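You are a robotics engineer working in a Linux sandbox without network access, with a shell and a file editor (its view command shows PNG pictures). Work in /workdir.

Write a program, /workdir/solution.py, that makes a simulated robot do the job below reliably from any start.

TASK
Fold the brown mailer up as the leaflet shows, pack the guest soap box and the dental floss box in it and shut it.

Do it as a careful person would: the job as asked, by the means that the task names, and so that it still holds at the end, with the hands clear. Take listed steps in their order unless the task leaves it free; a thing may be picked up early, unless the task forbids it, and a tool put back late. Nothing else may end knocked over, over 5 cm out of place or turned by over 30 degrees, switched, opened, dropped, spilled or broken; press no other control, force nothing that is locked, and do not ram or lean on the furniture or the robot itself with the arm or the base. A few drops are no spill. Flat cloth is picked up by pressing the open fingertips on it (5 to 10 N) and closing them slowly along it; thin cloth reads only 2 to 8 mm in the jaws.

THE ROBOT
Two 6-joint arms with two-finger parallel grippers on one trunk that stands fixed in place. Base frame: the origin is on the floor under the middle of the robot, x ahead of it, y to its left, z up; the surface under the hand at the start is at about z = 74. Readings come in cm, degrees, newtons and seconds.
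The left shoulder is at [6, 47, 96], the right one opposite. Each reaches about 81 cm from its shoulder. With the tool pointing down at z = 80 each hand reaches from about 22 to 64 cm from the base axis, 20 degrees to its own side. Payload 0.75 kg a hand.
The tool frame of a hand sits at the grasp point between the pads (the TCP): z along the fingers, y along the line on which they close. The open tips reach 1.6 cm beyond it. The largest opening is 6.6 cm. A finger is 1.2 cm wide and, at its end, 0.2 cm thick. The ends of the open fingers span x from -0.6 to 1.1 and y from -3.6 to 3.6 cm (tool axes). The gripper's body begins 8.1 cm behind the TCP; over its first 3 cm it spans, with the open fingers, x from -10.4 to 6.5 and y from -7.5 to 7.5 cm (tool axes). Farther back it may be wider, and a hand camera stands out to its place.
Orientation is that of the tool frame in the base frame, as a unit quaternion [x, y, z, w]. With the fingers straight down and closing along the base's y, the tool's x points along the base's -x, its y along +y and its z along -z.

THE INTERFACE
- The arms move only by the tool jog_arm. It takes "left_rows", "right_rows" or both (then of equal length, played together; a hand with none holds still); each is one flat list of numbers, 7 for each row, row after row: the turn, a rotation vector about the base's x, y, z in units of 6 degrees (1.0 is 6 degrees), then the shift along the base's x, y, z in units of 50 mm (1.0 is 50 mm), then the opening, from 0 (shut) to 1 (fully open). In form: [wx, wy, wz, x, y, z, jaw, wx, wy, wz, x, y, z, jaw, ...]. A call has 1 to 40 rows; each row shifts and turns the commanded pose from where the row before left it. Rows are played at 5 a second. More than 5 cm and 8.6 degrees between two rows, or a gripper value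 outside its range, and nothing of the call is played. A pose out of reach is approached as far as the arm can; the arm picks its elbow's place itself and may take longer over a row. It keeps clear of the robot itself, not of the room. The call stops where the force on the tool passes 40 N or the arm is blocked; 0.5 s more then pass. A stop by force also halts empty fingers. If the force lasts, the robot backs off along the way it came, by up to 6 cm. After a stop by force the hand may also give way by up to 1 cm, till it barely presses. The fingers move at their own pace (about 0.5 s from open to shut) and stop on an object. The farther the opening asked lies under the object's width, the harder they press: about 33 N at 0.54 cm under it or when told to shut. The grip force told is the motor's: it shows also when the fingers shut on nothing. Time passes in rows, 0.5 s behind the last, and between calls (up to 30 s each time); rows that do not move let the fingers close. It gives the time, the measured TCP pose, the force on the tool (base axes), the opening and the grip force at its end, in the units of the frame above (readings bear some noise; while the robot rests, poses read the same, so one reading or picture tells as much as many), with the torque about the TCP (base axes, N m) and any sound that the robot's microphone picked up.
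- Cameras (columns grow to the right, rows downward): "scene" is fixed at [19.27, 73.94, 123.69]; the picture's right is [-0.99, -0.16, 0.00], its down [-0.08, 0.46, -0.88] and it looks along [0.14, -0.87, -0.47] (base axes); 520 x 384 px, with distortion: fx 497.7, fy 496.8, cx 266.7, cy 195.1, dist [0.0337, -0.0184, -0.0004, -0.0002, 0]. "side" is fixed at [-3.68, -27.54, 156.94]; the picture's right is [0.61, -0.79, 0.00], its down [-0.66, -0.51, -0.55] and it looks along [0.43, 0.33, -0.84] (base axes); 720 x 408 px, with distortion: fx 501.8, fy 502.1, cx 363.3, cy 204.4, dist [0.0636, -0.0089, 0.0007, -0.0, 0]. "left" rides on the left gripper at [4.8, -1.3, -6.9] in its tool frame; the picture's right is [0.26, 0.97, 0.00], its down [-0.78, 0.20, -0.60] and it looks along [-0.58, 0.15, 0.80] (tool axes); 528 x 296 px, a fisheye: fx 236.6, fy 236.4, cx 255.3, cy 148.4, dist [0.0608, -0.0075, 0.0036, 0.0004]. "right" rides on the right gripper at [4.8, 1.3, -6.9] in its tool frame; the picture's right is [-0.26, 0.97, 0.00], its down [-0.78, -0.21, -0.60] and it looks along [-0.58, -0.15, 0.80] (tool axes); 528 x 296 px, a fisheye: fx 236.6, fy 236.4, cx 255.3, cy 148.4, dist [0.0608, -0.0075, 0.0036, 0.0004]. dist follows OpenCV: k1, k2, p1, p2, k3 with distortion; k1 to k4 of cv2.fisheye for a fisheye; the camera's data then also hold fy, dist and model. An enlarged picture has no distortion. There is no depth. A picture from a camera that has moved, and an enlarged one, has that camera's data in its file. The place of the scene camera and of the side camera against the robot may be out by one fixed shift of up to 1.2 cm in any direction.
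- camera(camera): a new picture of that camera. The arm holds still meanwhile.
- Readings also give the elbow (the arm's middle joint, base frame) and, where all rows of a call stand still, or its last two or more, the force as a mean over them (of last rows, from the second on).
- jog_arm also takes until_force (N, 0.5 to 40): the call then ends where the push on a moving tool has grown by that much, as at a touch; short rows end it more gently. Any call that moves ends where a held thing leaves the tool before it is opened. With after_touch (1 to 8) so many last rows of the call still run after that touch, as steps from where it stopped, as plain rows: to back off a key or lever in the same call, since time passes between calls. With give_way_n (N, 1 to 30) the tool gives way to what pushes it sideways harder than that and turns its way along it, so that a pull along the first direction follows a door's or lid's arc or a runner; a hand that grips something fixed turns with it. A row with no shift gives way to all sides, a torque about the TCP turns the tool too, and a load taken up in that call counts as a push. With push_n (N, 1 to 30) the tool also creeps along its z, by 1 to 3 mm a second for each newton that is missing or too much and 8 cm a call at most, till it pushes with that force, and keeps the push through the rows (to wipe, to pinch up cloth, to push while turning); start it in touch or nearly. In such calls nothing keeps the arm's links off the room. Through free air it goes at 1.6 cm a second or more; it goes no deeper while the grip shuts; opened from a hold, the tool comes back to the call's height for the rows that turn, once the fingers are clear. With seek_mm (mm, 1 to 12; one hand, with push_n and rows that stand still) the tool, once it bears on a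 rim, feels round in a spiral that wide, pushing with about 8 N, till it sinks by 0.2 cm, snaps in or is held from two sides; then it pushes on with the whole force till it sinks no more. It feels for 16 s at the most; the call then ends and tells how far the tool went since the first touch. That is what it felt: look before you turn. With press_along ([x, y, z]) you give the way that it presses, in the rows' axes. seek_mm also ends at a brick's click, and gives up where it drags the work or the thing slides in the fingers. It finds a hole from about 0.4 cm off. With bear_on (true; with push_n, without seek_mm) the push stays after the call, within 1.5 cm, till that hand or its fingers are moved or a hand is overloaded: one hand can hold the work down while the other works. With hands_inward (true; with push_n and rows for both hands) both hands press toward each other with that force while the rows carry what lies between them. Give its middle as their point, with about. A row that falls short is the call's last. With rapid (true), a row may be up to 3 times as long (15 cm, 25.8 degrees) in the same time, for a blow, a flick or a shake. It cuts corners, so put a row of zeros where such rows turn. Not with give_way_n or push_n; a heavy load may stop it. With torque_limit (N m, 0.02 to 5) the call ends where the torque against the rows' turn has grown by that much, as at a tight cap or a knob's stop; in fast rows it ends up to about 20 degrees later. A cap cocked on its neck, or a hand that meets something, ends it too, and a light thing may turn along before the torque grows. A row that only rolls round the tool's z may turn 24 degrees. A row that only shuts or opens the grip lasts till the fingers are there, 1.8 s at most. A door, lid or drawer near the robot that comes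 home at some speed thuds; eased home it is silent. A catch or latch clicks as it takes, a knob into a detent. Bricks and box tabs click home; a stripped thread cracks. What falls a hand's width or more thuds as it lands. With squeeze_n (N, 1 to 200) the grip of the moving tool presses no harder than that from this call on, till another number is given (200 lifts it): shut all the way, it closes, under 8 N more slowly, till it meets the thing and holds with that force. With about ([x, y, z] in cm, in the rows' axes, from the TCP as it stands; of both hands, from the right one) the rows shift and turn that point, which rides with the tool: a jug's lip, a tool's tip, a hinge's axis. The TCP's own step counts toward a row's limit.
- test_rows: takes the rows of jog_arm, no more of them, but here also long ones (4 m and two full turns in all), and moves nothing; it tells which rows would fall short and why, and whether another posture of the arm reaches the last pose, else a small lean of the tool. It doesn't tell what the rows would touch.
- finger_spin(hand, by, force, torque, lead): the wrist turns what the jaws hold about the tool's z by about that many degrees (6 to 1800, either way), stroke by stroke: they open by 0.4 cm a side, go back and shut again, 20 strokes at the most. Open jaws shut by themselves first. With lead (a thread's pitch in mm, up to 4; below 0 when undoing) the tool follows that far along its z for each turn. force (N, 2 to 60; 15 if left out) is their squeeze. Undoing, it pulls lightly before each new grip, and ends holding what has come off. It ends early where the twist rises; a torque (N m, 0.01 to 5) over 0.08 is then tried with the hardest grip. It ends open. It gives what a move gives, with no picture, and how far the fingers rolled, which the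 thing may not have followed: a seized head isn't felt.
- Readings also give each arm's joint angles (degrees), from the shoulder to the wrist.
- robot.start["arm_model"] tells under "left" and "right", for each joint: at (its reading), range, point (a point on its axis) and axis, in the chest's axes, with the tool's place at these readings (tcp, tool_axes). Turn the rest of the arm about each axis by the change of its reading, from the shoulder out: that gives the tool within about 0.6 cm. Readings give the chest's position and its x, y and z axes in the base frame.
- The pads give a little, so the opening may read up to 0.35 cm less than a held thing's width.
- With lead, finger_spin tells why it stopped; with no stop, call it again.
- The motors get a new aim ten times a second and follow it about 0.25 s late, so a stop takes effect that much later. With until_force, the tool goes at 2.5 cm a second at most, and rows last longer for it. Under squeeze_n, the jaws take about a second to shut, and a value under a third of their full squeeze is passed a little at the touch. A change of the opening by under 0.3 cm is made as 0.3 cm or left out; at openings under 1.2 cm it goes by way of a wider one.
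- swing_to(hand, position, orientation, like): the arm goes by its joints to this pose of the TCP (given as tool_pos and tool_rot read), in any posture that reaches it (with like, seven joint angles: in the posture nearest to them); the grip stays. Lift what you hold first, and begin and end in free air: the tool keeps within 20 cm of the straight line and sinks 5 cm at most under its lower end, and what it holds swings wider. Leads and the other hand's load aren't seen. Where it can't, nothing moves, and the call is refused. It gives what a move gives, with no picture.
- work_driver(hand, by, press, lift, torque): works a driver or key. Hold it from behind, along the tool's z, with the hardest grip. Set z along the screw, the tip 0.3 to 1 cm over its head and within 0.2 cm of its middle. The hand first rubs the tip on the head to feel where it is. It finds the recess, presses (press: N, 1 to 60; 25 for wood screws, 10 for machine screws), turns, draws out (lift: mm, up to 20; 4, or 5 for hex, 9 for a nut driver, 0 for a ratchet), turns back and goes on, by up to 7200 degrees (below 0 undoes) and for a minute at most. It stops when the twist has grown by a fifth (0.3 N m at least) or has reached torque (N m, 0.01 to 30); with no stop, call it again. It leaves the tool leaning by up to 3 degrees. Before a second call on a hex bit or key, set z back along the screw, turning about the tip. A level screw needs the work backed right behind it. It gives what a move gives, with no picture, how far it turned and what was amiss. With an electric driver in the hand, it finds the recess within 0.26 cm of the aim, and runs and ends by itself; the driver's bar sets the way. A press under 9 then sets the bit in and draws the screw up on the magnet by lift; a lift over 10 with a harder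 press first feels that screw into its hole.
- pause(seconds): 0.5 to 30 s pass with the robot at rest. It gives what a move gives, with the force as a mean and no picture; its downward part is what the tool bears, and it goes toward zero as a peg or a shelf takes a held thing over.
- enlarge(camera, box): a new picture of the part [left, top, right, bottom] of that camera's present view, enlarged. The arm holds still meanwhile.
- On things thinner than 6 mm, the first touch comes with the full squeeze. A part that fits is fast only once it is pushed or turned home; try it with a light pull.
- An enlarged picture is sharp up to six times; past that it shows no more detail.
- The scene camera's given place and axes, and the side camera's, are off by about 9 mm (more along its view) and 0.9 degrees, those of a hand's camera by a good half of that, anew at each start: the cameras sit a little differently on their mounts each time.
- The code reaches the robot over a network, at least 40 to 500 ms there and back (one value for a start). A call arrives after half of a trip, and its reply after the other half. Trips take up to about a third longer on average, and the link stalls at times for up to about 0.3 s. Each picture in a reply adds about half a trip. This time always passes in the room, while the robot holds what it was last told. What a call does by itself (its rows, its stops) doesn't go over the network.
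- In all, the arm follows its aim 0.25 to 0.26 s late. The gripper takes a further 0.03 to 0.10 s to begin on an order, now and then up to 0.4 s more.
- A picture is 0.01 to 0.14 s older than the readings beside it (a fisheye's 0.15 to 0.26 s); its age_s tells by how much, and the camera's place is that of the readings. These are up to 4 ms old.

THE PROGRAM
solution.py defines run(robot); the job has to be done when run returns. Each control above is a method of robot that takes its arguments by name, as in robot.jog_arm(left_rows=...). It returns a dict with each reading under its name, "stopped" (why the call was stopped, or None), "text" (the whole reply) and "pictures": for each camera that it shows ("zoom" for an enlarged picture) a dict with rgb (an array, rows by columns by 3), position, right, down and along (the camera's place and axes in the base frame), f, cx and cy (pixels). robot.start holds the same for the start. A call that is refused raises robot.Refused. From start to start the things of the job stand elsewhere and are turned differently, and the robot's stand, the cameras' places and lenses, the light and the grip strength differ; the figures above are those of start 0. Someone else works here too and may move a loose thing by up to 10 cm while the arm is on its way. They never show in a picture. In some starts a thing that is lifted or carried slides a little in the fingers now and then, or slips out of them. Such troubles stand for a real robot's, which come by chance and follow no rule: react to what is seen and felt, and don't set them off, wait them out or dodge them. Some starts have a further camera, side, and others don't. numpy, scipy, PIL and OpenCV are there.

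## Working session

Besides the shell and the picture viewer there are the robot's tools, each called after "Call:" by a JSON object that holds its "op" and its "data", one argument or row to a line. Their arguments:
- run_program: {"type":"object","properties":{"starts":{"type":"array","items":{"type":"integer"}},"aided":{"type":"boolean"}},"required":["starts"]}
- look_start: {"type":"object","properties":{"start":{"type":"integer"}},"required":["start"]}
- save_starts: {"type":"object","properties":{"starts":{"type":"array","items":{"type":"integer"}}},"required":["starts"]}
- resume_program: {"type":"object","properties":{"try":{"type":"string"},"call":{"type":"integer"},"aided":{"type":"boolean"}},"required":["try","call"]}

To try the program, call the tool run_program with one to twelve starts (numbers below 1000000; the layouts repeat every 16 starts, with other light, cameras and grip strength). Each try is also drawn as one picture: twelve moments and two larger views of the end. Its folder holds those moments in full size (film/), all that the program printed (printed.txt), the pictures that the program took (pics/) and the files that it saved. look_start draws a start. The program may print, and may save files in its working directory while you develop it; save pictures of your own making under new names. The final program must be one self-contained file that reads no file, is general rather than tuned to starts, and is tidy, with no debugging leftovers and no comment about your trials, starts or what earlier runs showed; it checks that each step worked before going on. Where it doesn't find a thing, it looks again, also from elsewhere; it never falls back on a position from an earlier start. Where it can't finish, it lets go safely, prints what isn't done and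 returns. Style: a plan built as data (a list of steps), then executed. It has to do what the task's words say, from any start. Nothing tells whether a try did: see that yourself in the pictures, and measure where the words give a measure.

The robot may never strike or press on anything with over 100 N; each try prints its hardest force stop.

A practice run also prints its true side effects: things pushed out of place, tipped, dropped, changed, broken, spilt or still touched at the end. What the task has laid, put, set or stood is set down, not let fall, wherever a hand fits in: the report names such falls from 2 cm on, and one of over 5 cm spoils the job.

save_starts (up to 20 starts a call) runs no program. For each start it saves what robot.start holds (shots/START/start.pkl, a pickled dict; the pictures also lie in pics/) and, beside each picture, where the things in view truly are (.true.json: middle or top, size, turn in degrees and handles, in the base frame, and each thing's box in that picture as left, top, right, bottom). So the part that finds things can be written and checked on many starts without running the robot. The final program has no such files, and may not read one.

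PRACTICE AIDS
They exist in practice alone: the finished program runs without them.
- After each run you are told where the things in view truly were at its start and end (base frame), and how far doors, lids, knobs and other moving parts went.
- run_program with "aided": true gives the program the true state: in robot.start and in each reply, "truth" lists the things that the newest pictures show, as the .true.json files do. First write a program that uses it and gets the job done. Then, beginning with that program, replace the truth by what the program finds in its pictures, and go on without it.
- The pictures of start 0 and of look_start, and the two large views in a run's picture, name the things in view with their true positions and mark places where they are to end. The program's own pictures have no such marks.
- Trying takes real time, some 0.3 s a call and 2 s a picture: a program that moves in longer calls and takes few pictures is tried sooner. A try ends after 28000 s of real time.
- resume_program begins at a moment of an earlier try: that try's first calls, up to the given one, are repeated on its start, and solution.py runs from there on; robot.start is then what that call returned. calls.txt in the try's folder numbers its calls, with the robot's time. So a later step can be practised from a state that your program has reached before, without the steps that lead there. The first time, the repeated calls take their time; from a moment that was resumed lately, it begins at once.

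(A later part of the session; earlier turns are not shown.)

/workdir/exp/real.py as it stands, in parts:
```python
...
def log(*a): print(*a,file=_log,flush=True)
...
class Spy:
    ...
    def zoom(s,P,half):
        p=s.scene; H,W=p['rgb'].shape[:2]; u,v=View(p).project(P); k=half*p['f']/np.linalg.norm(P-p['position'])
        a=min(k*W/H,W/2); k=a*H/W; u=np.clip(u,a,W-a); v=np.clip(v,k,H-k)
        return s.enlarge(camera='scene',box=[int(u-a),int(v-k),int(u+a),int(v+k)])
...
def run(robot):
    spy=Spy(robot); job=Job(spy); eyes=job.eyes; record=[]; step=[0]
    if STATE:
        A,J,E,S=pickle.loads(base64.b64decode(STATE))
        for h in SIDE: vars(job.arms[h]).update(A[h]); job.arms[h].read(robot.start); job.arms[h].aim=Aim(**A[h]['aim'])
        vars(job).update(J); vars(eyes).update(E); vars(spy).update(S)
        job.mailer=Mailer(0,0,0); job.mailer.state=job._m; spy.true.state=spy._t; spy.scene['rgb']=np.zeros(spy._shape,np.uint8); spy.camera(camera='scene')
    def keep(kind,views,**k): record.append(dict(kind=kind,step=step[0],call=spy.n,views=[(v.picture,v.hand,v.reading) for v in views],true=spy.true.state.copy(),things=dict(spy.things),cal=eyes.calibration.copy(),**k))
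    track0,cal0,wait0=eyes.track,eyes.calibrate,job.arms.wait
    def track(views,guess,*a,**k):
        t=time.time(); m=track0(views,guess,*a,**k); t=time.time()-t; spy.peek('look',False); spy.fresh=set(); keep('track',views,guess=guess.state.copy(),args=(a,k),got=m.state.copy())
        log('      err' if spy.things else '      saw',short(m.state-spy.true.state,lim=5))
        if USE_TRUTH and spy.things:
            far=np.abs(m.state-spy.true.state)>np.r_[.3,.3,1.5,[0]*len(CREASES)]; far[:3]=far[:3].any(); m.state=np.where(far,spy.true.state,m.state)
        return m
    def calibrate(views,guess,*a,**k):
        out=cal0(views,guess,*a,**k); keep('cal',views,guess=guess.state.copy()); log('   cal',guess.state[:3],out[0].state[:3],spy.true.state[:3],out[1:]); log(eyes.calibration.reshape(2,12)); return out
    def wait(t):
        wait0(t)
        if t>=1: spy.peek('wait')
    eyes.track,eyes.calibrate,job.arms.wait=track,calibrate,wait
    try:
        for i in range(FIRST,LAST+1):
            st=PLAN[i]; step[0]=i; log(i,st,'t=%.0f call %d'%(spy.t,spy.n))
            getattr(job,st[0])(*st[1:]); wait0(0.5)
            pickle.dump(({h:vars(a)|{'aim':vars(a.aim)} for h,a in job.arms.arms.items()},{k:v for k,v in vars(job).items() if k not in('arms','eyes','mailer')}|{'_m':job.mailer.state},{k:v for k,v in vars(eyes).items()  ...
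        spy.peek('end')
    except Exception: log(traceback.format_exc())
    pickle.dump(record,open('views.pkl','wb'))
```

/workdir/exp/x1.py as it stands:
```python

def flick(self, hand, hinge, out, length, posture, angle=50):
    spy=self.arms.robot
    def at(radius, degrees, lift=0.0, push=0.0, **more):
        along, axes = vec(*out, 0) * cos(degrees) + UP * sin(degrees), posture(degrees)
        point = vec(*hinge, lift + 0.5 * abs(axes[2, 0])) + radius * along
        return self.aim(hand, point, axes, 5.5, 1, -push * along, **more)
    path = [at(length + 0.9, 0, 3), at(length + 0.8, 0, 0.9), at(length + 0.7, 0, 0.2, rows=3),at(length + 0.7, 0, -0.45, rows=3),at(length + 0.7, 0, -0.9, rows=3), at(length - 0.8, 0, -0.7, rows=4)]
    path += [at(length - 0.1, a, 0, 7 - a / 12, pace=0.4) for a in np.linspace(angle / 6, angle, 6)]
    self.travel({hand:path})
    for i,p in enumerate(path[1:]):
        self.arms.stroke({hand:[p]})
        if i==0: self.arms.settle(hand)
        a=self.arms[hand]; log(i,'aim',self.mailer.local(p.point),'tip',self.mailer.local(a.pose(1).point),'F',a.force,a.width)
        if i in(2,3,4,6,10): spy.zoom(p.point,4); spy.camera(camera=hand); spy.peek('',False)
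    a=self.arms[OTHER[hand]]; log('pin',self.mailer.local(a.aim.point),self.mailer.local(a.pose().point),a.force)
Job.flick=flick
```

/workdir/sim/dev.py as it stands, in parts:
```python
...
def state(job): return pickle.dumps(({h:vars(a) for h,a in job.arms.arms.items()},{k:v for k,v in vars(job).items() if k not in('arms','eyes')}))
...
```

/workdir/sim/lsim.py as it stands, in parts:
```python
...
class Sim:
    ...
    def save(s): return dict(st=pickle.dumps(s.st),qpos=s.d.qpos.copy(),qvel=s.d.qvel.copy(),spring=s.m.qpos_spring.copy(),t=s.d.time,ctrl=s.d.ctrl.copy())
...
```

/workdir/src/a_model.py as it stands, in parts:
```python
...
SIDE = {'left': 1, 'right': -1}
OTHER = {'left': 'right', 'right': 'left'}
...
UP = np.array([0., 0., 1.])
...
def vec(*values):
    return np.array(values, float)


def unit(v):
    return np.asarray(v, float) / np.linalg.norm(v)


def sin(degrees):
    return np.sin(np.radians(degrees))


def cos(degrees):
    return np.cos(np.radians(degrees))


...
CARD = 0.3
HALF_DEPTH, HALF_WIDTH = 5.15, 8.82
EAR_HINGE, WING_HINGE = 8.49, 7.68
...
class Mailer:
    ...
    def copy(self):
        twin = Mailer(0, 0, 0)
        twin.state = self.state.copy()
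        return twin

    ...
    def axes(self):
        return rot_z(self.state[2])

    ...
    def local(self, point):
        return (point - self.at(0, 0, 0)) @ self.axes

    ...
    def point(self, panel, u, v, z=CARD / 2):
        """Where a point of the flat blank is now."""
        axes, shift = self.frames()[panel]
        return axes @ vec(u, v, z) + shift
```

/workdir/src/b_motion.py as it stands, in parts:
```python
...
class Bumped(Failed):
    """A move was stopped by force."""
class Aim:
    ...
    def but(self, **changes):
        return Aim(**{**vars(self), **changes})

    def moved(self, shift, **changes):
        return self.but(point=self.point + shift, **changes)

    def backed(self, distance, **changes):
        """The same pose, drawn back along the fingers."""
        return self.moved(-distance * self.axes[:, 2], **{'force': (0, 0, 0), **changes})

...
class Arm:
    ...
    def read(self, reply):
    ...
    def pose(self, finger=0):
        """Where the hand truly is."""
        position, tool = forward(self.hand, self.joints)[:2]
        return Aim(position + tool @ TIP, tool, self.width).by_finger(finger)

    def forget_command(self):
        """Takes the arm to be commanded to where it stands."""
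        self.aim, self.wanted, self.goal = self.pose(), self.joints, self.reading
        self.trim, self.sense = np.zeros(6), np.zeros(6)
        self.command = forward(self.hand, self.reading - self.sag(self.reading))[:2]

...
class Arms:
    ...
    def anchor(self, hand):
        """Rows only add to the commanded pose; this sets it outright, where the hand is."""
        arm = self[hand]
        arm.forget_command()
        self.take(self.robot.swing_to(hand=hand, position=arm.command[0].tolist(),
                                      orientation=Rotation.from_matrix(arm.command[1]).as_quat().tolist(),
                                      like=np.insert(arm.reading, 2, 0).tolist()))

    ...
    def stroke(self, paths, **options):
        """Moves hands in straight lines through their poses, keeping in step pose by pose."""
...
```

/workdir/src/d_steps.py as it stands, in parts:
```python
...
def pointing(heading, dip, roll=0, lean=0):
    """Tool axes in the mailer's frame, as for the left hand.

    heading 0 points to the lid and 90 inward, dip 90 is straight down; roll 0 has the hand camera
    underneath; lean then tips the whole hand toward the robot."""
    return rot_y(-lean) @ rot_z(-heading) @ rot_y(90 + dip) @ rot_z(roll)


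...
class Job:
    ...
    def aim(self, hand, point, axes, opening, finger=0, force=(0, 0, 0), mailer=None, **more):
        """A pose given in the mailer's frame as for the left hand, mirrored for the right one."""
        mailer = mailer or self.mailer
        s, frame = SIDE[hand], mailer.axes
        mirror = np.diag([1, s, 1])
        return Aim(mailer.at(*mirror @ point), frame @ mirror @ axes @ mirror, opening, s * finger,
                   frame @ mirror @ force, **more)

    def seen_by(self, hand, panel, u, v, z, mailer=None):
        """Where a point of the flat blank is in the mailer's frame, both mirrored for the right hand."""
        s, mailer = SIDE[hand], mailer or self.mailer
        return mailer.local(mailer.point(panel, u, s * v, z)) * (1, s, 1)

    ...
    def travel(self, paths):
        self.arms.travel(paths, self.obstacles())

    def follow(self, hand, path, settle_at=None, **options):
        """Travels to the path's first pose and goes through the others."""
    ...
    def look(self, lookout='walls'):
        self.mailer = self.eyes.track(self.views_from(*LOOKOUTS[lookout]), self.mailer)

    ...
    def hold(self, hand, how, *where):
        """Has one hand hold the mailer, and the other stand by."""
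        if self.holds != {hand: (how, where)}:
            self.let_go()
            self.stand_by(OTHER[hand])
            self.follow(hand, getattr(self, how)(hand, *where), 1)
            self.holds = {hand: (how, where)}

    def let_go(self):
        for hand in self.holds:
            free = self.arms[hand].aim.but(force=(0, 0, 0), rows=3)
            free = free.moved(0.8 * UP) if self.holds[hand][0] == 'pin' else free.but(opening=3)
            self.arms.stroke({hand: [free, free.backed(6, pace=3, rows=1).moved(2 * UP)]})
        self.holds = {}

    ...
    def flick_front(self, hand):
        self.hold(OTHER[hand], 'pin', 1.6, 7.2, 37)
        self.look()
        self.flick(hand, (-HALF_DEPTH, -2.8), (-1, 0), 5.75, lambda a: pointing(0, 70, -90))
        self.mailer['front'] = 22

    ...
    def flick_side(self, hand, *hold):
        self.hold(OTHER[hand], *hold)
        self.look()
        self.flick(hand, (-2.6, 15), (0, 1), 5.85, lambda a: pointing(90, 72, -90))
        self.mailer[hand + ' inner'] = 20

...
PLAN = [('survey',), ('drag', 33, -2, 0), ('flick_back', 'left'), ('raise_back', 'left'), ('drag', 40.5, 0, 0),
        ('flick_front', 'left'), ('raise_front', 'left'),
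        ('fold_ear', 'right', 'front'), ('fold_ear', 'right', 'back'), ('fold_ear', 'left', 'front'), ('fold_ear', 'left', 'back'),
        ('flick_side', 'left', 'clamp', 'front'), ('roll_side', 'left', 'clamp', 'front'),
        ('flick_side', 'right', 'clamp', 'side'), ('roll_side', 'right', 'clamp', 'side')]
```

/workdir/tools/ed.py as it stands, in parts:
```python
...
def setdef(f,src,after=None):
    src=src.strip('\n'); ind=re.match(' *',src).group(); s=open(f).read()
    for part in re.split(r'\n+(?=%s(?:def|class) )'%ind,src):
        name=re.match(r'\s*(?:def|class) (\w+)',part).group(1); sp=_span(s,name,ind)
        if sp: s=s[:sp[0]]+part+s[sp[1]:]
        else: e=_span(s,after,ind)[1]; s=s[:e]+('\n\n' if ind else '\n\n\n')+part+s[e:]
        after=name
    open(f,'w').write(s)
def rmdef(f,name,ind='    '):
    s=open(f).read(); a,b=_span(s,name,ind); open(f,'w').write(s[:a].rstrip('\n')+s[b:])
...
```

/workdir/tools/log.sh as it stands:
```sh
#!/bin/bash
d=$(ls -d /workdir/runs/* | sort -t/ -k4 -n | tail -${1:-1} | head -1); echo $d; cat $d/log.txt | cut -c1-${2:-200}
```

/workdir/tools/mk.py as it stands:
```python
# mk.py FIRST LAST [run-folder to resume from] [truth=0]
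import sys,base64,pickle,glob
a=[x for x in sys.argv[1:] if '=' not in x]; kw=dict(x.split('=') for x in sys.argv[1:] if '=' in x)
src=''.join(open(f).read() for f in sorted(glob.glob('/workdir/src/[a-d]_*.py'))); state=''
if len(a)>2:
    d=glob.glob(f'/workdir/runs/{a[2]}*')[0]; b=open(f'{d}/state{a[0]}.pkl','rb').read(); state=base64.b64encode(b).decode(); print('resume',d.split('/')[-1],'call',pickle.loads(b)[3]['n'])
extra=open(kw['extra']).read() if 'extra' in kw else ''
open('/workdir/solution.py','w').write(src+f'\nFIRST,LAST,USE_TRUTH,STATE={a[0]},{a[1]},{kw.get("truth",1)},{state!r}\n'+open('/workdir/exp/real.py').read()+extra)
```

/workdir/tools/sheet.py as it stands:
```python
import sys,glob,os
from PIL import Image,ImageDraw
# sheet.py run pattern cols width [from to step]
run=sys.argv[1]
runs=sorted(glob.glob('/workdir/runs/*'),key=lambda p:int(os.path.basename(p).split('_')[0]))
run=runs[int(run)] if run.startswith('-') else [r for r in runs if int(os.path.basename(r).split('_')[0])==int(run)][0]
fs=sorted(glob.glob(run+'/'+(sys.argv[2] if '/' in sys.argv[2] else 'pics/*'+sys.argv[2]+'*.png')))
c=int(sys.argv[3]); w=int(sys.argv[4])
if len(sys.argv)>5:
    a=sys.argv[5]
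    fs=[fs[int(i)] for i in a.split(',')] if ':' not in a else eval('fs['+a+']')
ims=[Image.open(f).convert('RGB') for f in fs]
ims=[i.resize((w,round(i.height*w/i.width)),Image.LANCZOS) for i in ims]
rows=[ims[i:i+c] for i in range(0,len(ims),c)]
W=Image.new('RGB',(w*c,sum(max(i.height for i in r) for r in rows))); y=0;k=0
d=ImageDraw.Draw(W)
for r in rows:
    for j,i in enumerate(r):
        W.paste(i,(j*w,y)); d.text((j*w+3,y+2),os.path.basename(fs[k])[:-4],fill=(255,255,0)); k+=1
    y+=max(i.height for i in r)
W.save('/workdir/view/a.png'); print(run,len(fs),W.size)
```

```bash
cd /workdir && cat exp/e2.py | cut -c1-200 | head -14; cat > /tmp/c.py <<'EOF'
from PIL import Image
import glob
fs=sorted(glob.glob('/workdir/runs/017*/pics/*left.png'))[1:]
W=Image.new('RGB',(1500,400))
for i,f in enumerate(fs[:4]):
    W.paste(Image.open(f).crop((285,100,360,180)).resize((375,400),Image.BICUBIC).point(lambda v:255*(v/255)**0.6),(375*i,0))
W.save('/workdir/view/a.png')
EOF
python3 /tmp/c.py; cp view/a.png view/b.png; python3 tools/sheet.py 7 'zoom' 4 375 0:8
```

```text
def run(robot):
    b=Bot(robot); o,M=mframe(b)
    def W(p,R,j=None,n=1): return (o+M@np.array(p,float)-M@R@TIP,M@R,j,n)
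    def tip(h): p,R=b.pose(h); return M.T@(p+R@TIP-o)
    def sh(h,t): print(t,h[0],'tip',tip(h),'cmd',M.T@(b.cmd[h][0]+b.cmd[h][1]@TIP-o),'F',b.r[h+'_wrist_force'],'w',b.r[h+'_grip_width'])
    def look(t,P=(0,-15,3),half=9):
        b.zoom('scene',o+M@np.array(P,float),half); b.angles(t)
    RL=frame([0,-0.6,-1],[0,1,0]); RR=frame([0,1,-1],[0,1,0])
    # left works, right holds
    RL=frame([0,-1,-1],[0,1,0]); RR=frame([0,0.6,-1],[0,1,0])
    b.go(left=[W([2.5,23.5,4],RL,0)],right=[W([0,-4,4],RR,0)])
    for z in[1,0.5,0,-0.5,-1.0]:
        b.go(left=[W([2.5,23.5,z],RL)],right=[W([0,-4,z],RR)],step=1); sh('left','dn'); sh('right','dn')
        if z in(1,0,-1): look('dn',(2.5,22,1),3.5)
/workdir/runs/007_start1 8 (1500, 750)
```

View /workdir/view/b.png

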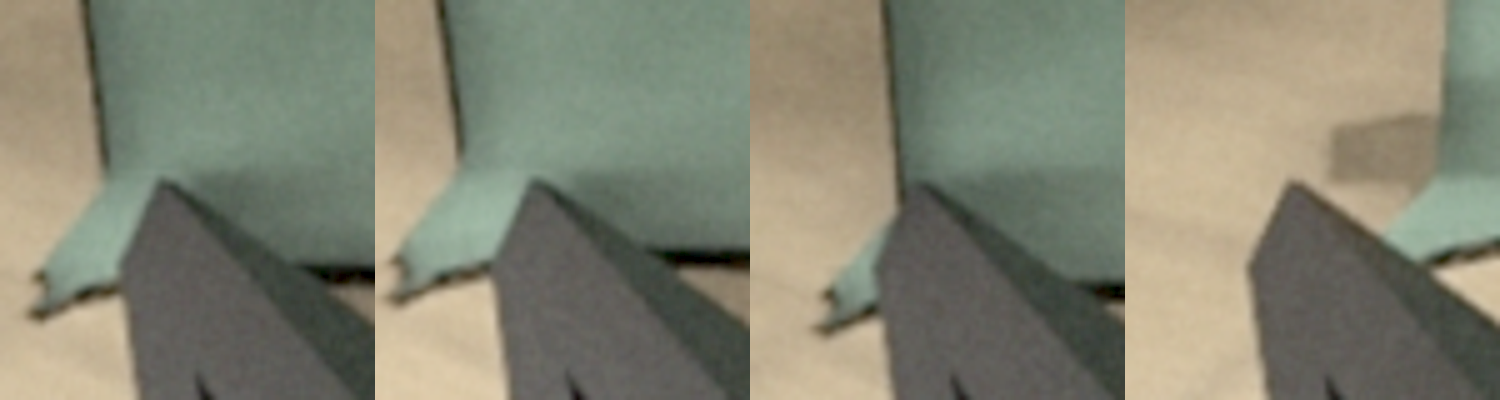

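View /workdir/view/a.png

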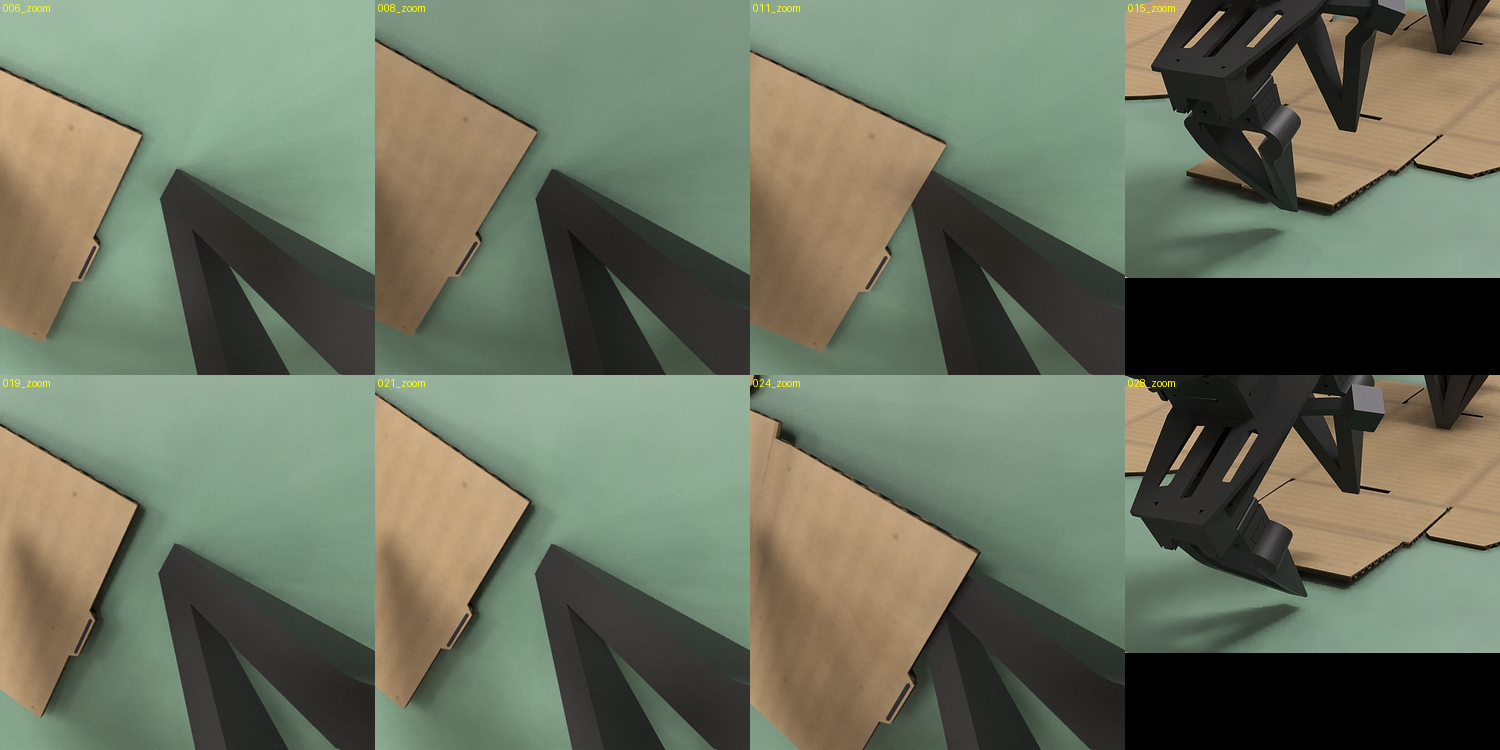

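```bash
cd /workdir && export OMP_NUM_THREADS=1 && tools/e <<'EOF'
sub(V,"vec(-0.72, 0, 0.69)                                          # tool axes: over the fingertips","vec(-0.38, 0.08, 0.92)                                       # tool axes: just past the fingertips")
sub(D,"{'walls': (pointing(70, 80, -8), (0, 5, 2), 27), 'lid': (pointing(75, 62, -8), (2, 0, 10), 29)}","{'walls': (pointing(85, 68), (0, 7, 2), 27), 'lid': (pointing(80, 48), (2, 2, 7), 29)}")
rmdef(D,'flick_back',ind='    ')
setdef(D,'''
    def flick_ear(self, hand):
        self.hold(OTHER[hand], 'pin', 7.5, 4, 60)
        self.look()
        self.flick(hand, (7.5, EAR_HINGE), (0, 1), 4.71, lambda a: pointing(90, 68, -90), angle=55)
        self.mailer[hand + ' back ear'] = 25

    def twist_ear(self, hand):
        self.hold(OTHER[hand], 'pin', -3.4, 7.2, 37, 0, 0, 24)
        self.look()
        ear, shape = hand + ' back ear', self.mailer.copy()

        def at(back, bend, opening, radius=2.2, **more):
            shape['back'], shape[ear] = back, bend
            point = self.seen_by(hand, ear, 8, EAR_HINGE + radius, 0, shape)
            point[2] = max(point[2], 0.6)
            return self.aim(hand, point, pointing(90, 42, -90, back), opening, 1, **more)

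        path = [at(0, 0, 5, 6.5).moved(2.5 * UP), at(0, 0, 5, 6), at(0, 0, 5, 3.4), at(0, 30, 4, pace=0.6),
                at(0, 42, 0, rows=4), at(0, 42, 0, rows=2)]
        path += [at(back, 42, 0) for back in (20, 40, 65)]
        self.follow(hand, path, 1)
        self.arms.wait(2)
        self.arms.stroke({hand: [at(45, 42, 0), at(28, 42, 0), at(28, 20, 5, rows=3), at(28, 20, 5).backed(5)]})
        self.mailer['back'], self.mailer[ear] = 28, 27
''',after='flick')
sub(D,"('flick_back', 'left')","('flick_ear', 'left'), ('twist_ear', 'left')")
sub(D,"path = [at(0, 16).moved(3 * UP), at(0, 13.5), at(0, 10), at(start + 5, pace=1)]","path = [at(start, 17, 1).moved(2 * UP), at(start, 13.5, 1), at(start, behind=1)]")
sub(B,'''                for arm in self.arms.values():
                    arm.forget_command()
                raise Bumped(reply['stopped'])
''','''                for arm in self.arms.values():
                    arm.forget_command()
                raise Bumped(reply['stopped'])
            if 'out of reach' in reply['text']:
                for hand in tracks:
                    self.anchor(hand)
                raise Bumped('a pose was out of reach')
''')
EOF
python3 sim/dev.py 0 4
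python3 - <<'EOF'
s=open('/workdir/exp/x1.py').read()
s=s.replace("at(length + 0.7, 0, 0.2, rows=3),at(length + 0.7, 0, -0.45, rows=3),at(length + 0.7, 0, -0.9, rows=3), at(length - 0.8, 0, -0.7, rows=4)]","at(length + 0.7, 0, -0.45, rows=3), at(length - 0.8, 0, -0.3, rows=4)]")
s=s.replace("if i in(2,3,4,6,10): spy.zoom(p.point,4); spy.camera","if i in(1,2,3,8): spy.camera").replace("    self.travel(","    path+=[at(length + 1.2, angle - 15, 0.3)]\n    self.travel(").replace("a.pose(1)","a.pose(p.finger)")
open('/workdir/exp/x1.py','w').write(s)
EOF
python3 tools/mk.py 0 15 extra=exp/x1.py
```

```text
0 ('survey',) t=1 M 33.0 -0.0 0 | 
     
1 ('drag', 33, -2, 0) t=10 M 33.2 -1.7 -0 | lt=5
     max   |     L outer/Lf 9N@7; R outer/Rf 6N@7; R top/Rf 3N@7
2 ('flick_ear', 'left') t=28 M 33.2 -1.7 0 | lbe=26 lt=4
     max  lbe=53 |     back/Rf 16N@15; Lf/world 15N@23; L back ear/Lf 10N@23
3 ('twist_ear', 'left') t=58 M 33.3 -1.6 0 | back=26 lid=-6 lbe=28 lt=3
     max  back=65 lbe=54 |     back/Rf 7N@28; bottom/Rf 16N@37; L back ear/Lf 28N@48
4 ('raise_back', 'left') t=87 M 32.9 -1.5 3 | back=79 lid=15 lbe=28 lt=4 rw=4
     max  back=135 lid=30 |     bottom/Rf 17N@58; L back ear/Lf 2N@69; L wing/Lf 5N@69; back/Lf 13N@70; R wing/Rf 1N@75; R wing/R_hand 23N@80
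```

Call:
{"op": "run_program", "data": {
  "starts": [12,1],
  "aided": true
}}

```text
start 12: the program ran to its end; ended at 235 s after 149 calls; force stops 1, the hardest at 49 N; side effects: order box is still touched; picture: runs/018_start12/film.png
truly, at the start (base frame, cm): brown mailer middle [34.1, -6.1, 74.1], turned -87.0 degrees; guest soap box middle [43.4, 26.5, 74.9], turned -142.0 degrees; brown mailer inside top [34.5, -6.0, 74.3], turned -87.0 degrees; dental floss box middle [46.2, -27.0, 74.8], turned 13.0 degrees; brown mailer right outer wall middle [34.7, -17.8, 74.1], turned to -0.0 degrees (shut 90.0, open 0.0); brown mailer right back ear middle [42.6, -16.3, 74.1], turned to 0.0 degrees (shut 90.0, open 0.0); brown mailer right wall top middle [34.9, -21.0, 74.1], turned to -0.0 degrees (shut 90.0, open 0.0); brown mailer right inner wall middle [35.1, -24.2, 74.1], turned to -0.0 degrees (shut 90.0, open 0.0); brown mailer right front ear middle [26.8, -17.2, 74.1], turned to -0.0 degrees (shut 90.0, open 0.0); brown mailer back wall middle [42.1, -5.6, 74.1], turned to -0.0 degrees (shut 90.0, open 0.0); brown mailer right lid wing middle [50.6, -14.9, 74.1], turned to 0.0 degrees (shut 90.0, open 0.0); brown mailer left wall top middle [33.2, 8.9, 74.1], turned to -0.0 degrees (shut 90.0, open 0.0); brown mailer left outer wall middle [33.4, 5.7, 74.1], turned to -0.0 degrees (shut 90.0, open 0.0); brown mailer left inner wall middle [33.0, 12.0, 74.1], turned to -0.0 degrees (shut 90.0, open 0.0); brown mailer left back ear middle [41.4, 5.1, 74.1], turned to 0.0 degrees (shut 90.0, open 0.0); brown mailer front wall middle [26.1, -6.5, 74.1], turned to 0.0 degrees (shut 90.0, open 0.0)
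truly, at the end (base frame, cm): brown mailer middle [39.0, -0.6, 74.1], turned -91.0 degrees; guest soap box middle [43.4, 26.5, 74.9], turned -142.0 degrees; brown mailer inside top [39.4, -0.6, 74.3], turned -91.0 degrees; dental floss box middle [46.2, -27.0, 74.8], turned 13.0 degrees; brown mailer right inner wall middle [38.6, -18.7, 74.2], turned to 0.1 degrees (shut 90.0, open 0.0); brown mailer right wall top middle [38.7, -15.6, 74.2], turned to -0.0 degrees (shut 90.0, open 0.0); brown mailer right front ear middle [30.9, -11.1, 74.2], turned to 0.0 degrees (shut 90.0, open 0.0); brown mailer right outer wall middle [38.8, -12.3, 74.2], turned to 0.0 degrees (shut 90.0, open 0.0); brown mailer left outer wall middle [39.3, 11.2, 74.2], turned to 0.0 degrees (shut 90.0, open 0.0); brown mailer front wall middle [31.0, -0.4, 74.2], turned to 0.0 degrees (shut 90.0, open 0.0); brown mailer back wall middle [47.1, -0.7, 74.2], turned to 0.0 degrees (shut 90.0, open 0.0); brown mailer left front ear middle [31.3, 10.3, 74.2], turned to 0.0 degrees (shut 90.0, open 0.0); brown mailer left back ear middle [47.1, 10.0, 74.2], turned to 0.1 degrees (shut 90.0, open 0.0); brown mailer left wall top middle [39.3, 14.4, 74.2], turned to -0.1 degrees (shut 90.0, open 0.0); brown mailer left inner wall middle [39.4, 17.6, 74.2], turned to 0.1 degrees (shut 90.0, open 0.0); brown mailer right back ear middle [46.7, -11.5, 74.2], turned to 0.0 degrees (shut 90.0, open 0.0)
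truly, parts that move: brown mailer right outer wall turns from 90 (shut) to 0 (open) degrees: -0 at the start, -0 to -0 on the way, 0 at the end; brown mailer right back ear turns from 90 (shut) to 0 (open) degrees: 0 at the start, 0 to 0 on the way, 0 at the end; brown mailer right wall top turns from 90 (shut) to 0 (open) degrees: -0 at the start, -0 to 0.4 on the way, -0 at the end; brown mailer right inner wall turns from 90 (shut) to 0 (open) degrees: -0 at the start, -0 to 0.1 on the way, 0.1 at the end; brown mailer right front ear turns from 90 (shut) to 0 (open) degrees: -0 at the start, -0 to -0 on the way, 0 at the end; brown mailer back wall turns from 90 (shut) to 0 (open) degrees: -0 at the start, -0 to -0 on the way, 0 at the end; brown mailer right lid wing turns from 90 (shut) to 0 (open) degrees: 0 at the start, 0 to 0 on the way, 0 at the end; brown mailer left wall top turns from 90 (shut) to 0 (open) degrees: -0 at the start, -0.1 to -0 on the way, -0.1 at the end

start 1: the program ran to its end; ended at 36 s after 38 calls; force stops 0; side effects: none; picture: runs/018_start1/film.png
truly, at the start (base frame, cm): brown mailer middle [32.8, 1.0, 74.1], turned -114.0 degrees; guest soap box middle [45.9, 35.8, 74.9], turned 141.0 degrees; brown mailer inside top [33.2, 0.8, 74.3], turned -114.0 degrees; dental floss box middle [29.4, -27.3, 74.8], turned 27.0 degrees; brown mailer left front ear middle [30.0, 14.0, 74.1], turned to -0.0 degrees (shut 90.0, open 0.0); brown mailer left outer wall middle [37.7, 11.7, 74.1], turned to -0.0 degrees (shut 90.0, open 0.0); brown mailer right wall top middle [26.6, -12.7, 74.1], turned to -0.0 degrees (shut 90.0, open 0.0); brown mailer left wall top middle [39.0, 14.6, 74.1], turned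 to -0.0 degrees (shut 90.0, open 0.0); brown mailer right inner wall middle [25.3, -15.5, 74.1], turned to -0.0 degrees (shut 90.0, open 0.0); brown mailer right outer wall middle [27.9, -9.7, 74.1], turned to -0.0 degrees (shut 90.0, open 0.0); brown mailer left inner wall middle [40.3, 17.5, 74.1], turned to -0.0 degrees (shut 90.0, open 0.0); brown mailer right front ear middle [21.1, -5.5, 74.1], turned to -0.0 degrees (shut 90.0, open 0.0); brown mailer right back ear middle [35.5, -12.1, 74.1], turned to 0.0 degrees (shut 90.0, open 0.0); brown mailer front wall middle [25.5, 4.3, 74.1], turned to 0.0 degrees (shut 90.0, open 0.0); brown mailer left back ear middle [44.4, 7.5, 74.1], turned to 0.0 degrees (shut 90.0, open 0.0); brown mailer right lid wing middle [43.3, -14.6, 74.1], turned to 0.0 degrees (shut 90.0, open 0.0)
truly, at the end (base frame, cm): brown mailer middle [32.8, 1.0, 74.1], turned -114.0 degrees; guest soap box middle [45.9, 35.8, 74.9], turned 141.0 degrees; brown mailer inside top [33.2, 0.8, 74.3], turned -114.0 degrees; dental floss box middle [29.4, -27.3, 74.8], turned 27.0 degrees; brown mailer left wall top middle [39.0, 14.6, 74.1], turned to -0.0 degrees (shut 90.0, open 0.0); brown mailer left outer wall middle [37.7, 11.7, 74.1], turned to -0.0 degrees (shut 90.0, open 0.0); brown mailer left inner wall middle [40.3, 17.5, 74.1], turned to -0.0 degrees (shut 90.0, open 0.0); brown mailer right wall top middle [26.6, -12.7, 74.1], turned to -0.0 degrees (shut 90.0, open 0.0); brown mailer right inner wall middle [25.3, -15.5, 74.1], turned to -0.0 degrees (shut 90.0, open 0.0); brown mailer right outer wall middle [27.9, -9.7, 74.1], turned to -0.0 degrees (shut 90.0, open 0.0); brown mailer left front ear middle [30.0, 14.0, 74.1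], turned to -0.0 degrees (shut 90.0, open 0.0); brown mailer right front ear middle [21.1, -5.5, 74.1], turned to -0.0 degrees (shut 90.0, open 0.0); brown mailer left back ear middle [44.4, 7.5, 74.1], turned to 0.0 degrees (shut 90.0, open 0.0); brown mailer right back ear middle [35.5, -12.1, 74.1], turned to 0.0 degrees (shut 90.0, open 0.0); brown mailer front wall middle [25.5, 4.3, 74.1], turned to 0.0 degrees (shut 90.0, open 0.0); brown mailer back wall middle [40.1, -2.4, 74.1], turned to -0.0 degrees (shut 90.0, open 0.0)
truly, parts that move: brown mailer left front ear turns from 90 (shut) to 0 (open) degrees: -0 at the start, -0 to -0 on the way, -0 at the end; brown mailer left outer wall turns from 90 (shut) to 0 (open) degrees: -0 at the start, -0 to -0 on the way, -0 at the end; brown mailer right wall top turns from 90 (shut) to 0 (open) degrees: -0 at the start, -0 to -0 on the way, -0 at the end; brown mailer left wall top turns from 90 (shut) to 0 (open) degrees: -0 at the start, -0 to -0 on the way, -0 at the end; brown mailer right inner wall turns from 90 (shut) to 0 (open) degrees: -0 at the start, -0 to -0 on the way, -0 at the end; brown mailer right outer wall turns from 90 (shut) to 0 (open) degrees: -0 at the start, -0 to -0 on the way, -0 at the end; brown mailer left inner wall turns from 90 (shut) to 0 (open) degrees: -0 at the start, -0 to -0 on the way, -0 at the end; brown mailer right front ear turns from 90 (shut) to 0 (open) degrees: -0 at the start, -0 to -0 on the way, -0 at the end
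```

```bash
cd /workdir; tools/log.sh 1 | grep -v '^  File\|^    [ a-z~]*[~^(]'; tools/log.sh 2 | grep -v '^  File\|^    [ a-z~]*[~^(]'
```

```text
/workdir/runs/018_start12
0 ('survey',) t=0 call 0
   cal [35. -6.  4.] [34.01 -6.55  2.46] [34.1 -6.1  3. ] (np.float64(0.9083452211126961),)
[[ 1.    0.11 -0.32 -0.4  -1.95 -1.    0.74 -0.01  0.07  0.13  0.36  0.09]
 [-1.54 -0.23  0.12  1.33  1.98 -1.91  0.71  0.67 -0.27 -0.36  0.11 -0.28]]
1 ('drag', 33, -2, 0) t=32 call 31
   look c35 M 34.1 -6.1 3.0 |  
      err M -0.0 -0.5 -0.6 | 
2 ('flick_ear', 'left') t=44 call 38
   look c47 M 33.6 -2.9 2.0 |  
      err M 0.1 -0.6 -1.0 | 
0 aim [ 7.5 14.   0.9] tip [ 7.49 14.02  1.03] F [-7.1  6.3  2.2] 5.46
1 aim [ 7.5  13.9  -0.45] tip [ 7.59 13.87  0.15] F [-7.9  8.5 13. ] 5.49
    c52 M 33.6 -2.9 2.0 |  
2 aim [ 7.5 12.4 -0.3] tip [ 7.91 12.93  0.15] F [-8.   9.5  8.3] 5.49
    c54 M 33.6 -2.9 2.0 |  
3 aim [ 7.5  13.04  0.73] tip [ 7.18 12.49  0.87] F [ 6.6 -7.2 -5.7] 5.46
    c56 M 33.6 -2.9 2.0 |  
4 aim [ 7.5  12.87  1.45] tip [ 7.08 12.43  1.43] F [-0.3  0.5 -5.1] 5.46
5 aim [ 7.5  12.58  2.13] tip [ 7.14 12.37  1.89] F [-0.6  0.2 -5.6] 5.46
6 aim [ 7.5  12.19  2.75] tip [ 7.22 12.14  2.39] F [-1.1  1.3 -5.5] 5.46
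7 aim [ 7.5  11.7   3.31] tip [ 7.2  11.8   3.03] F [ 0.1 -0.2 -5.3] 5.46
8 aim [ 7.5  11.13  3.78] tip [ 7.3  11.27  3.69] F [-5.5  4.2 -0.8] 5.46
    c62 M 33.6 -2.9 2.0 |  
9 aim [ 7.5  13.02  4.1 ] tip [ 7.35 13.06  3.96] F [ 8.4 -6.2 -3.7] 5.46
pin [ 6.79 -3.34  0.55] [ 6.63 -3.55  0.59] [-1.9 -3.7 29. ]
3 ('twist_ear', 'left') t=72 call 64
   look c73 M 33.6 -2.9 2.0 |  
      err M 0.1 -0.5 -1.2 | 
   wait c78 M 33.6 -2.9 2.0 |  
4 ('raise_back', 'left') t=104 call 80
   look c84 M 33.6 -2.9 2.0 |  
      err M 0.2 -0.6 -1.4 | back=25 lbe=29 lw=7
   wait c89 M 33.6 -2.9 2.0 |  
5 ('drag', 40.5, 0, 0) t=134 call 91
   look c96 M 33.6 -2.9 2.0 |  
      err M 0.1 -0.6 -1.1 | back=79
6 ('flick_front', 'left') t=147 call 99
   look c108 M 39.0 -0.5 -1.0 |  
      err M 0.3 -0.7 -0.7 | 
0 aim [-11.7  -2.8   0.9] tip [-11.64  -2.85   1.05] F [-1.8  3.   2.9] 5.49
1 aim [-11.6   -2.8   -0.45] tip [-11.6   -2.81   0.13] F [-7.1 14.6 12.4] 5.49
    c113 M 39.0 -0.5 -1.0 |  
2 aim [-10.1  -2.8  -0.3] tip [-11.15  -3.18   0.15] F [-8.3 14.5 11.5] 5.49
    c115 M 39.0 -0.5 -1.0 |  
3 aim [-10.74  -2.8    0.82] tip [-10.28  -2.5    0.56] F [  4.9 -12.   -5.4] 5.49
    c117 M 39.0 -0.5 -1.0 |  
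4 aim [-10.56  -2.8    1.62] tip [-9.74 -2.12  1.13] F [-0.2  0.6 -5.2] 5.49
5 aim [-10.27  -2.8    2.39] tip [-9.7  -2.23  1.95] F [ 0.8 -2.1 -4.9] 5.49
6 aim [-9.87 -2.8   3.1 ] tip [-9.58 -2.21  2.51] F [-0.8  0.4 -5.4] 5.49
7 aim [-9.37 -2.8   3.76] tip [-9.23 -2.26  3.12] F [-1.  -0.5 -4.7] 5.49
8 aim [-8.78 -2.8   4.33] tip [-8.79 -2.31  3.64] F [-0.2  0.  -5.3] 5.49
    c123 M 39.0 -0.5 -1.0 |  
9 aim [-10.84  -2.8    4.29] tip [-11.    -2.66   3.95] F [  4.4 -14.2  -4. ] 5.49
pin [ 3.22 -6.64  0.7 ] [ 3.04 -6.77  0.82] [-2.2 -1.6 26.8]
7 ('raise_front', 'left') t=180 call 125
   look c129 M 39.0 -0.5 -1.0 |  
      err M 0.2 -0.8 -0.7 | 
   wait c135 M 39.0 -0.5 -1.0 |  
8 ('fold_ear', 'right', 'front') t=213 call 137
   look c147 M 39.0 -0.6 -1.0 |  
      err M 0.1 -0.5 -0.9 | front=80
   STOP call 149 stopped in row 2 (right hand): the force on the tool passed its limit at 49 N (the readings are from after the stop); the commanded pose is now the measured one
Traceback (most recent call last):
<run_path>.Bumped: stopped in row 2 (right hand): the force on the tool passed its limit at 49 N (the readings are from after the stop); the commanded pose is now the measured one

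/workdir/runs/018_start1
0 ('survey',) t=0 call 0
   cal [ 33.   2. -24.] [ 32.66   1.18 -24.86] [ 32.8   1.  -24. ] (np.float64(0.8823757763975155),)
[[ 1.56 -0.12  0.26 -4.02 -0.6   3.67  0.01 -0.28 -0.29 -0.47 -0.33 -0.37]
 [-0.96  0.02 -0.24  1.78  1.58  0.67 -0.08 -0.14 -0.37  0.11 -0.14  0.09]]
1 ('drag', 33, -2, 0) t=28 call 31
   look c35 M 32.8 1.0 -24.0 |  
      err M -0.1 0.2 -1.0 | 
   TXT call 36 right hand out of reach, approached as far as the arm can: row 4 (row 4: the arm would meet the robot's body; short by 1.9 cm and 2.0 degrees)
Traceback (most recent call last):
<run_path>.Bumped: a pose was out of reach
```

```bash
cd /workdir && export OMP_NUM_THREADS=1 && tools/e <<'EOF'
setdef(D,'''
    def flick(self, hand, edge, heading, length, angle=50):
        """Lifts a flap off the table by a fingertip pushed on its edge, and lets it spring back part way."""
        arm = self.arms[hand]
        touch = self.aim(hand, (*edge, 0), pointing(heading, 68, -90), 5.5, 1)
        ahead = unit(touch.axes[:, 2] * (1, 1, 0))
        self.follow(hand, [touch.moved(-0.9 * ahead + lift * UP, rows=2) for lift in (3, 0.9, -0.5)], 1)
        touch = touch.moved((arm.pose(touch.finger).point - touch.point) * UP)
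        reached = -0.9
        for beyond in (0.9, 1.5, 2.1):
            self.arms.stroke({hand: [touch.moved(beyond * ahead - 0.25 * UP, pace=0.5)]})
            before, reached = reached, (arm.pose(touch.finger).point - touch.point) @ ahead
            if reached > 0.25 or (reached > -0.35 and reached - before < 0.2):
                break
        path = []
        for a in np.linspace(0, angle, 7):
            along = ahead * cos(a) - UP * sin(a)
            path.append(touch.moved((length + min(reached, 0.8)) * ahead - (length - 0.3) * along - 0.4 * (a == 0) * UP,
                                    force=(9 - a / 9) * along, pace=0.4))
        self.arms.stroke({hand: path + [path[-1].but(rows=4), path[-2].moved(-1.5 * ahead, force=(0, 0, 0), pace=1)]})

    def drag(self, x, y, heading):
        self.let_go()
        self.look()
        spot = (8, 10.6, CARD + 0.2) if self.mailer['back'] < 10 else (0, 12, CARD + 0.2)
        start, shape = self.mailer.state[:3], self.mailer.copy()
        paths = {hand: [] for hand in SIDE}
        for part in np.linspace(0, 1, 5):
            shape.state[:3] = start + part * (vec(x, y, heading) - start)
            for hand in SIDE:
                paths[hand].append(self.aim(hand, spot, pointing(95, 65), 0, force=-5 * UP, mailer=shape, pace=1, rows=2))
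        for path in paths.values():
            path[:0] = [path[0].moved(lift * UP, force=(0, 0, 0)) for lift in (3, 0.8)]
            path += [path[-1].moved(lift * UP, force=(0, 0, 0), pace=3) for lift in (0.8, 4)]
        self.travel(paths)
        self.mailer = shape
        self.arms.stroke({hand: path[1:] for hand, path in paths.items()})
''')
sub(D,"self.flick(hand, (7.5, EAR_HINGE), (0, 1), 4.71, lambda a: pointing(90, 68, -90), angle=55)","self.flick(hand, (7.5, 13.2), 90, 4.7, angle=55)")
sub(D,"self.flick(hand, (-HALF_DEPTH, -2.8), (-1, 0), 5.75, lambda a: pointing(0, 70, -90))","self.flick(hand, (-10.9, -2.8), 0, 5.75)")
sub(D,"self.flick(hand, (-2.6, 15), (0, 1), 5.85, lambda a: pointing(90, 72, -90))","self.flick(hand, (-2.6, 20.85), 90, 9, angle=42)")
sub('exp/real.py',"np.r_[.3,.3,1.5,","np.r_[1,1,3,")
sub('exp/real.py',"    def wait(t):","""    stroke0=job.arms.stroke
    def stroke(paths,**k):
        stroke0(paths,**k)
        if VERBOSE and any(w in PLAN[step[0]][0] for w in VERBOSE):
            for h in paths: a=job.arms[h]; log('     ',h[0],'aim',job.mailer.local(a.aim.point),'d',job.mailer.local(a.pose(a.aim.finger).point)-job.mailer.local(a.aim.point),'F',a.force.round(),a.width)
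    job.arms.stroke=stroke
    def wait(t):""")
sub('exp/real.py',"log(traceback.format_exc())","log(*[l for l in traceback.format_exc().split('\\n') if '^^' not in l and '~~' not in l][-4:],sep='\\n')")
sub('tools/mk.py',"f'\\nFIRST,","f'\\nVERBOSE={[w for w in kw.get(\"v\",\"\").split(\",\") if w]}\\nFIRST,")
EOF
python3 sim/dev.py 0 6 seeds=4; python3 tools/mk.py 0 15 v=flick
```

```text
1 k0.63 f1.09 c0.39 t0.68 M 38.0 -0.4 -1 | front=23 tuck=-3 2/STOP/stopped in row 2 (left  3/left inner/left_hand 6/left_hand/platform
2 k0.54 f0.89 c0.55 t0.43 M 38.1 -0.5 -0 | front=23 2/STOP/stopped in row 1 (left  3/left inner/left_hand 6/left_hand/platform
3 k0.48 f0.87 c0.55 t0.57 M 35.2 -1.9 5 | back=19 lid=14 lbe=30 lo=3 lt=3 rw=4 rt=-8 ri=6 3/left inner/left_hand 4/right wing/right_hand 5/STOP/stopped in row 7 (right 6/left_hand/platform 6/STOP/stopped in row 1 (left 
4 k0.78 f0.95 c0.59 t0.42 M 38.1 -0.3 -0 | front=23 2/STOP/stopped in row 2 (left  3/left inner/left_hand 6/left_hand/platform
```

```bash
cd /workdir && export OMP_NUM_THREADS=1 && python3 sim/dev.py 0 2 seed=2 tr=1,22,30; python3 sim/dev.py 0 4 seed=3 | tail -4
```

```text
0 ('survey',) t=1 M 33.0 -0.0 0 | 
     
1 ('drag', 33, -2, 0) t=11 M 33.1 -1.7 -0 | 
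     max   |     L back ear/Lf 6N@8; R back ear/Rf 5N@8
FAILED Bumped('stopped in row 1 (left hand): the force on the tool passed its limit')
2 ('flick_ear', 'left') t=29 M 33.1 -1.7 -0 | 
     max   |     back/Rf 15N@17; Lf/world 30N@25; L back ear/Lf 8N@27; STOP/stopped in row 1 (L hand): th 40N@29
22.2 (7.73 14.04 2.90) (7.72 8.95 5.00) M 33.1 -1.7 -0 |  
22.4 (7.78 14.05 2.45) (7.79 8.96 4.54) M 33.1 -1.7 -0 |  
22.6 (7.68 13.98 1.30) (7.69 8.88 3.37) M 33.1 -1.7 -0 |  
22.8 (7.64 13.93 0.66) (7.65 8.84 2.74) M 33.1 -1.7 -0 |  
23.6 (7.76 14.15 0.64) (7.75 9.04 2.67) M 33.1 -1.7 -0 |  
23.8 (7.84 14.18 0.83) (7.83 9.07 2.85) M 33.1 -1.7 -0 |  
24.4 (7.76 14.11 0.90) (7.77 9.00 2.94) M 33.1 -1.7 -0 |  
24.6 (7.64 13.92 1.03) (7.67 8.83 3.12) M 33.1 -1.7 -0 |  
25.4 (7.73 13.92 0.57) (7.75 8.83 2.65) M 33.1 -1.7 -0 |  
25.6 (7.70 13.95 0.07) (7.74 8.85 2.18) M 33.1 -1.7 -0 |  
25.8 (7.70 13.94 0.07) (7.75 8.86 2.19) M 33.1 -1.7 -0 |  
26.4 (7.70 13.94 0.07) (7.74 8.83 2.18) M 33.1 -1.7 -0 |  
26.6 (7.82 13.63 0.07) (7.83 8.50 2.13) M 33.1 -1.7 -0 |  
26.8 (7.86 13.21 0.06) (7.87 8.09 2.13) M 33.1 -1.7 -0 |  
27.0 (7.87 13.19 0.07) (7.89 8.03 2.13) M 33.1 -1.7 -0 |  
27.2 (7.87 13.19 0.07) (7.90 8.00 2.09) M 33.1 -1.7 -0 |  
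27.8 (7.87 13.19 0.07) (7.90 7.99 2.08) M 33.1 -1.7 -0 |  
28.0 (7.87 13.19 0.07) (7.92 7.96 2.06) M 33.1 -1.7 -0 |  
28.2 (7.87 13.19 0.07) (7.91 7.92 2.04) M 33.1 -1.7 -0 |  
28.4 (7.87 13.19 0.07) (7.90 7.92 2.03) M 33.1 -1.7 -0 |  
3 ('twist_ear', 'left') t=62 M 33.2 -1.7 -1 | back=26 lid=-6 lbe=31
     max  back=64 lbe=42 |     back/Rf 6N@33; bottom/Rf 17N@42; L back ear/Lf 27N@52; L inner/L_hand 7N@56
4 ('raise_back', 'left') t=89 M 33.3 -1.7 -2 | back=74 lid=21 lbe=31 lt=4 rw=5
     max  back=135 lid=41 |     bottom/Rf 22N@62; L back ear/Lf 2N@71; L wing/Lf 12N@71; back/Lf 15N@72; R wing/R_hand 35N@82
```

```bash
cd /workdir && export OMP_NUM_THREADS=1 && tools/e <<'EOF'
sub(D,"""        for beyond in (0.9, 1.5, 2.1):
            self.arms.stroke({hand: [touch.moved(beyond * ahead - 0.25 * UP, pace=0.5)]})
""","""        for lift in (-0.25, -0.15, -0.05, 0.05):
            self.arms.stroke({hand: [touch.moved((reached + 1) * ahead + lift * UP, rows=2)]})
""")
sub(D,"reached > 0.25 or (reached > -0.35 and","reached > 0.45 or (reached > -0.35 and")
sub(D,"for back in (20, 40, 65)]","for back in (20, 40, 58)]")
EOF
python3 sim/dev.py 0 4 seed=3 film=6 view=90,5,0,30 half=16 t=72,86 at=0,0,9 tr=1,70,86,3| tail -22
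```

```text
72.4 (4.88 7.65 4.40) (-1.70 7.31 4.85) M 33.3 -1.7 -1 | back=97 lid=7 lbe=31 
73.0 (4.46 7.54 4.62) (-2.12 7.74 3.97) M 33.2 -1.6 -0 | back=102 lid=7 lbe=31 lo=-5 lt=4 
73.6 (4.40 7.42 4.45) (-2.09 7.85 3.18) M 33.2 -1.6 -0 | back=103 lid=6 lbe=30 lo=-6 lt=5 
74.2 (4.21 7.29 4.37) (-2.18 7.82 2.64) M 33.1 -1.6 0 | back=106 lid=7 lbe=30 lo=-8 lt=7 tilt 2
74.8 (4.15 7.26 4.32) (-2.23 7.81 2.57) M 33.1 -1.6 0 | back=108 lid=7 lbe=29 lo=-8 lt=7 tilt 2
75.4 (4.14 7.25 4.25) (-2.24 7.83 2.50) M 33.1 -1.6 0 | back=108 lid=7 lbe=28 lo=-8 lt=7 tilt 2
76.0 (4.14 7.24 4.17) (-2.23 7.85 2.42) M 33.1 -1.6 0 | back=108 lid=6 lbe=27 lo=-8 lt=7 tilt 2
76.6 (4.12 7.22 4.11) (-2.25 7.87 2.36) M 33.0 -1.6 1 | back=109 lid=6 lbe=26 lo=-8 lt=7 tilt 2
77.2 (4.10 7.21 4.05) (-2.27 7.89 2.31) M 33.0 -1.6 1 | back=110 lid=7 lbe=25 lo=-8 lt=7 tilt 2
77.8 (4.07 7.20 3.99) (-2.29 7.90 2.25) M 33.0 -1.6 1 | back=111 lid=7 lbe=25 lo=-8 lt=7 tilt 2
78.4 (4.03 7.18 3.93) (-2.33 7.92 2.20) M 33.0 -1.6 1 | back=112 lid=7 lbe=24 lo=-8 lt=7 tilt 2
79.0 (3.97 7.17 3.88) (-2.39 7.93 2.16) M 32.9 -1.6 1 | back=113 lid=7 lbe=23 lo=-9 lt=7 tilt 2
79.6 (3.91 7.16 3.83) (-2.45 7.94 2.11) M 32.9 -1.6 1 | back=115 lid=7 lbe=22 lo=-9 lt=8 tilt 2
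80.2 (3.83 7.14 3.77) (-2.52 7.95 2.06) M 32.9 -1.6 1 | back=117 lid=7 lbe=20 lo=-9 lt=8 tilt 2
80.8 (3.00 7.17 2.74) (-3.33 8.27 1.15) M 32.7 -1.5 2 | back=135 lid=-3 lt=4 rbe=-5 rw=-22 
81.4 (3.01 7.17 2.74) (-3.32 8.27 1.15) M 32.7 -1.5 2 | back=135 lt=4 rbe=-6 rw=-22 
82.0 (3.02 7.17 2.74) (-3.31 8.28 1.15) M 32.7 -1.5 2 | back=135 lt=4 rbe=-6 rw=-22 
82.6 (3.02 7.17 2.74) (-3.30 8.28 1.15) M 32.7 -1.5 2 | back=135 lt=4 rbe=-6 rw=-22 
83.8 (3.03 7.16 2.74) (-3.29 8.28 1.15) M 32.7 -1.5 2 | back=135 lt=4 rbe=-6 rw=-22 
84.4 (3.69 7.01 3.55) (-2.81 7.85 2.75) M 32.7 -1.5 3 | back=118 lid=31 lt=4 rw=-22 
85.0 (4.77 7.58 3.45) (-1.76 7.33 4.41) M 33.0 -1.6 0 | back=111 lid=41 lbe=4 lw=-30 lt=4 rw=-20 
85.6 (5.72 8.14 3.48) (-0.17 6.59 6.01) M 33.6 -1.8 -3 | back=97 lid=26 lbe=13 lw=-10 lt=4 rw=10 
```

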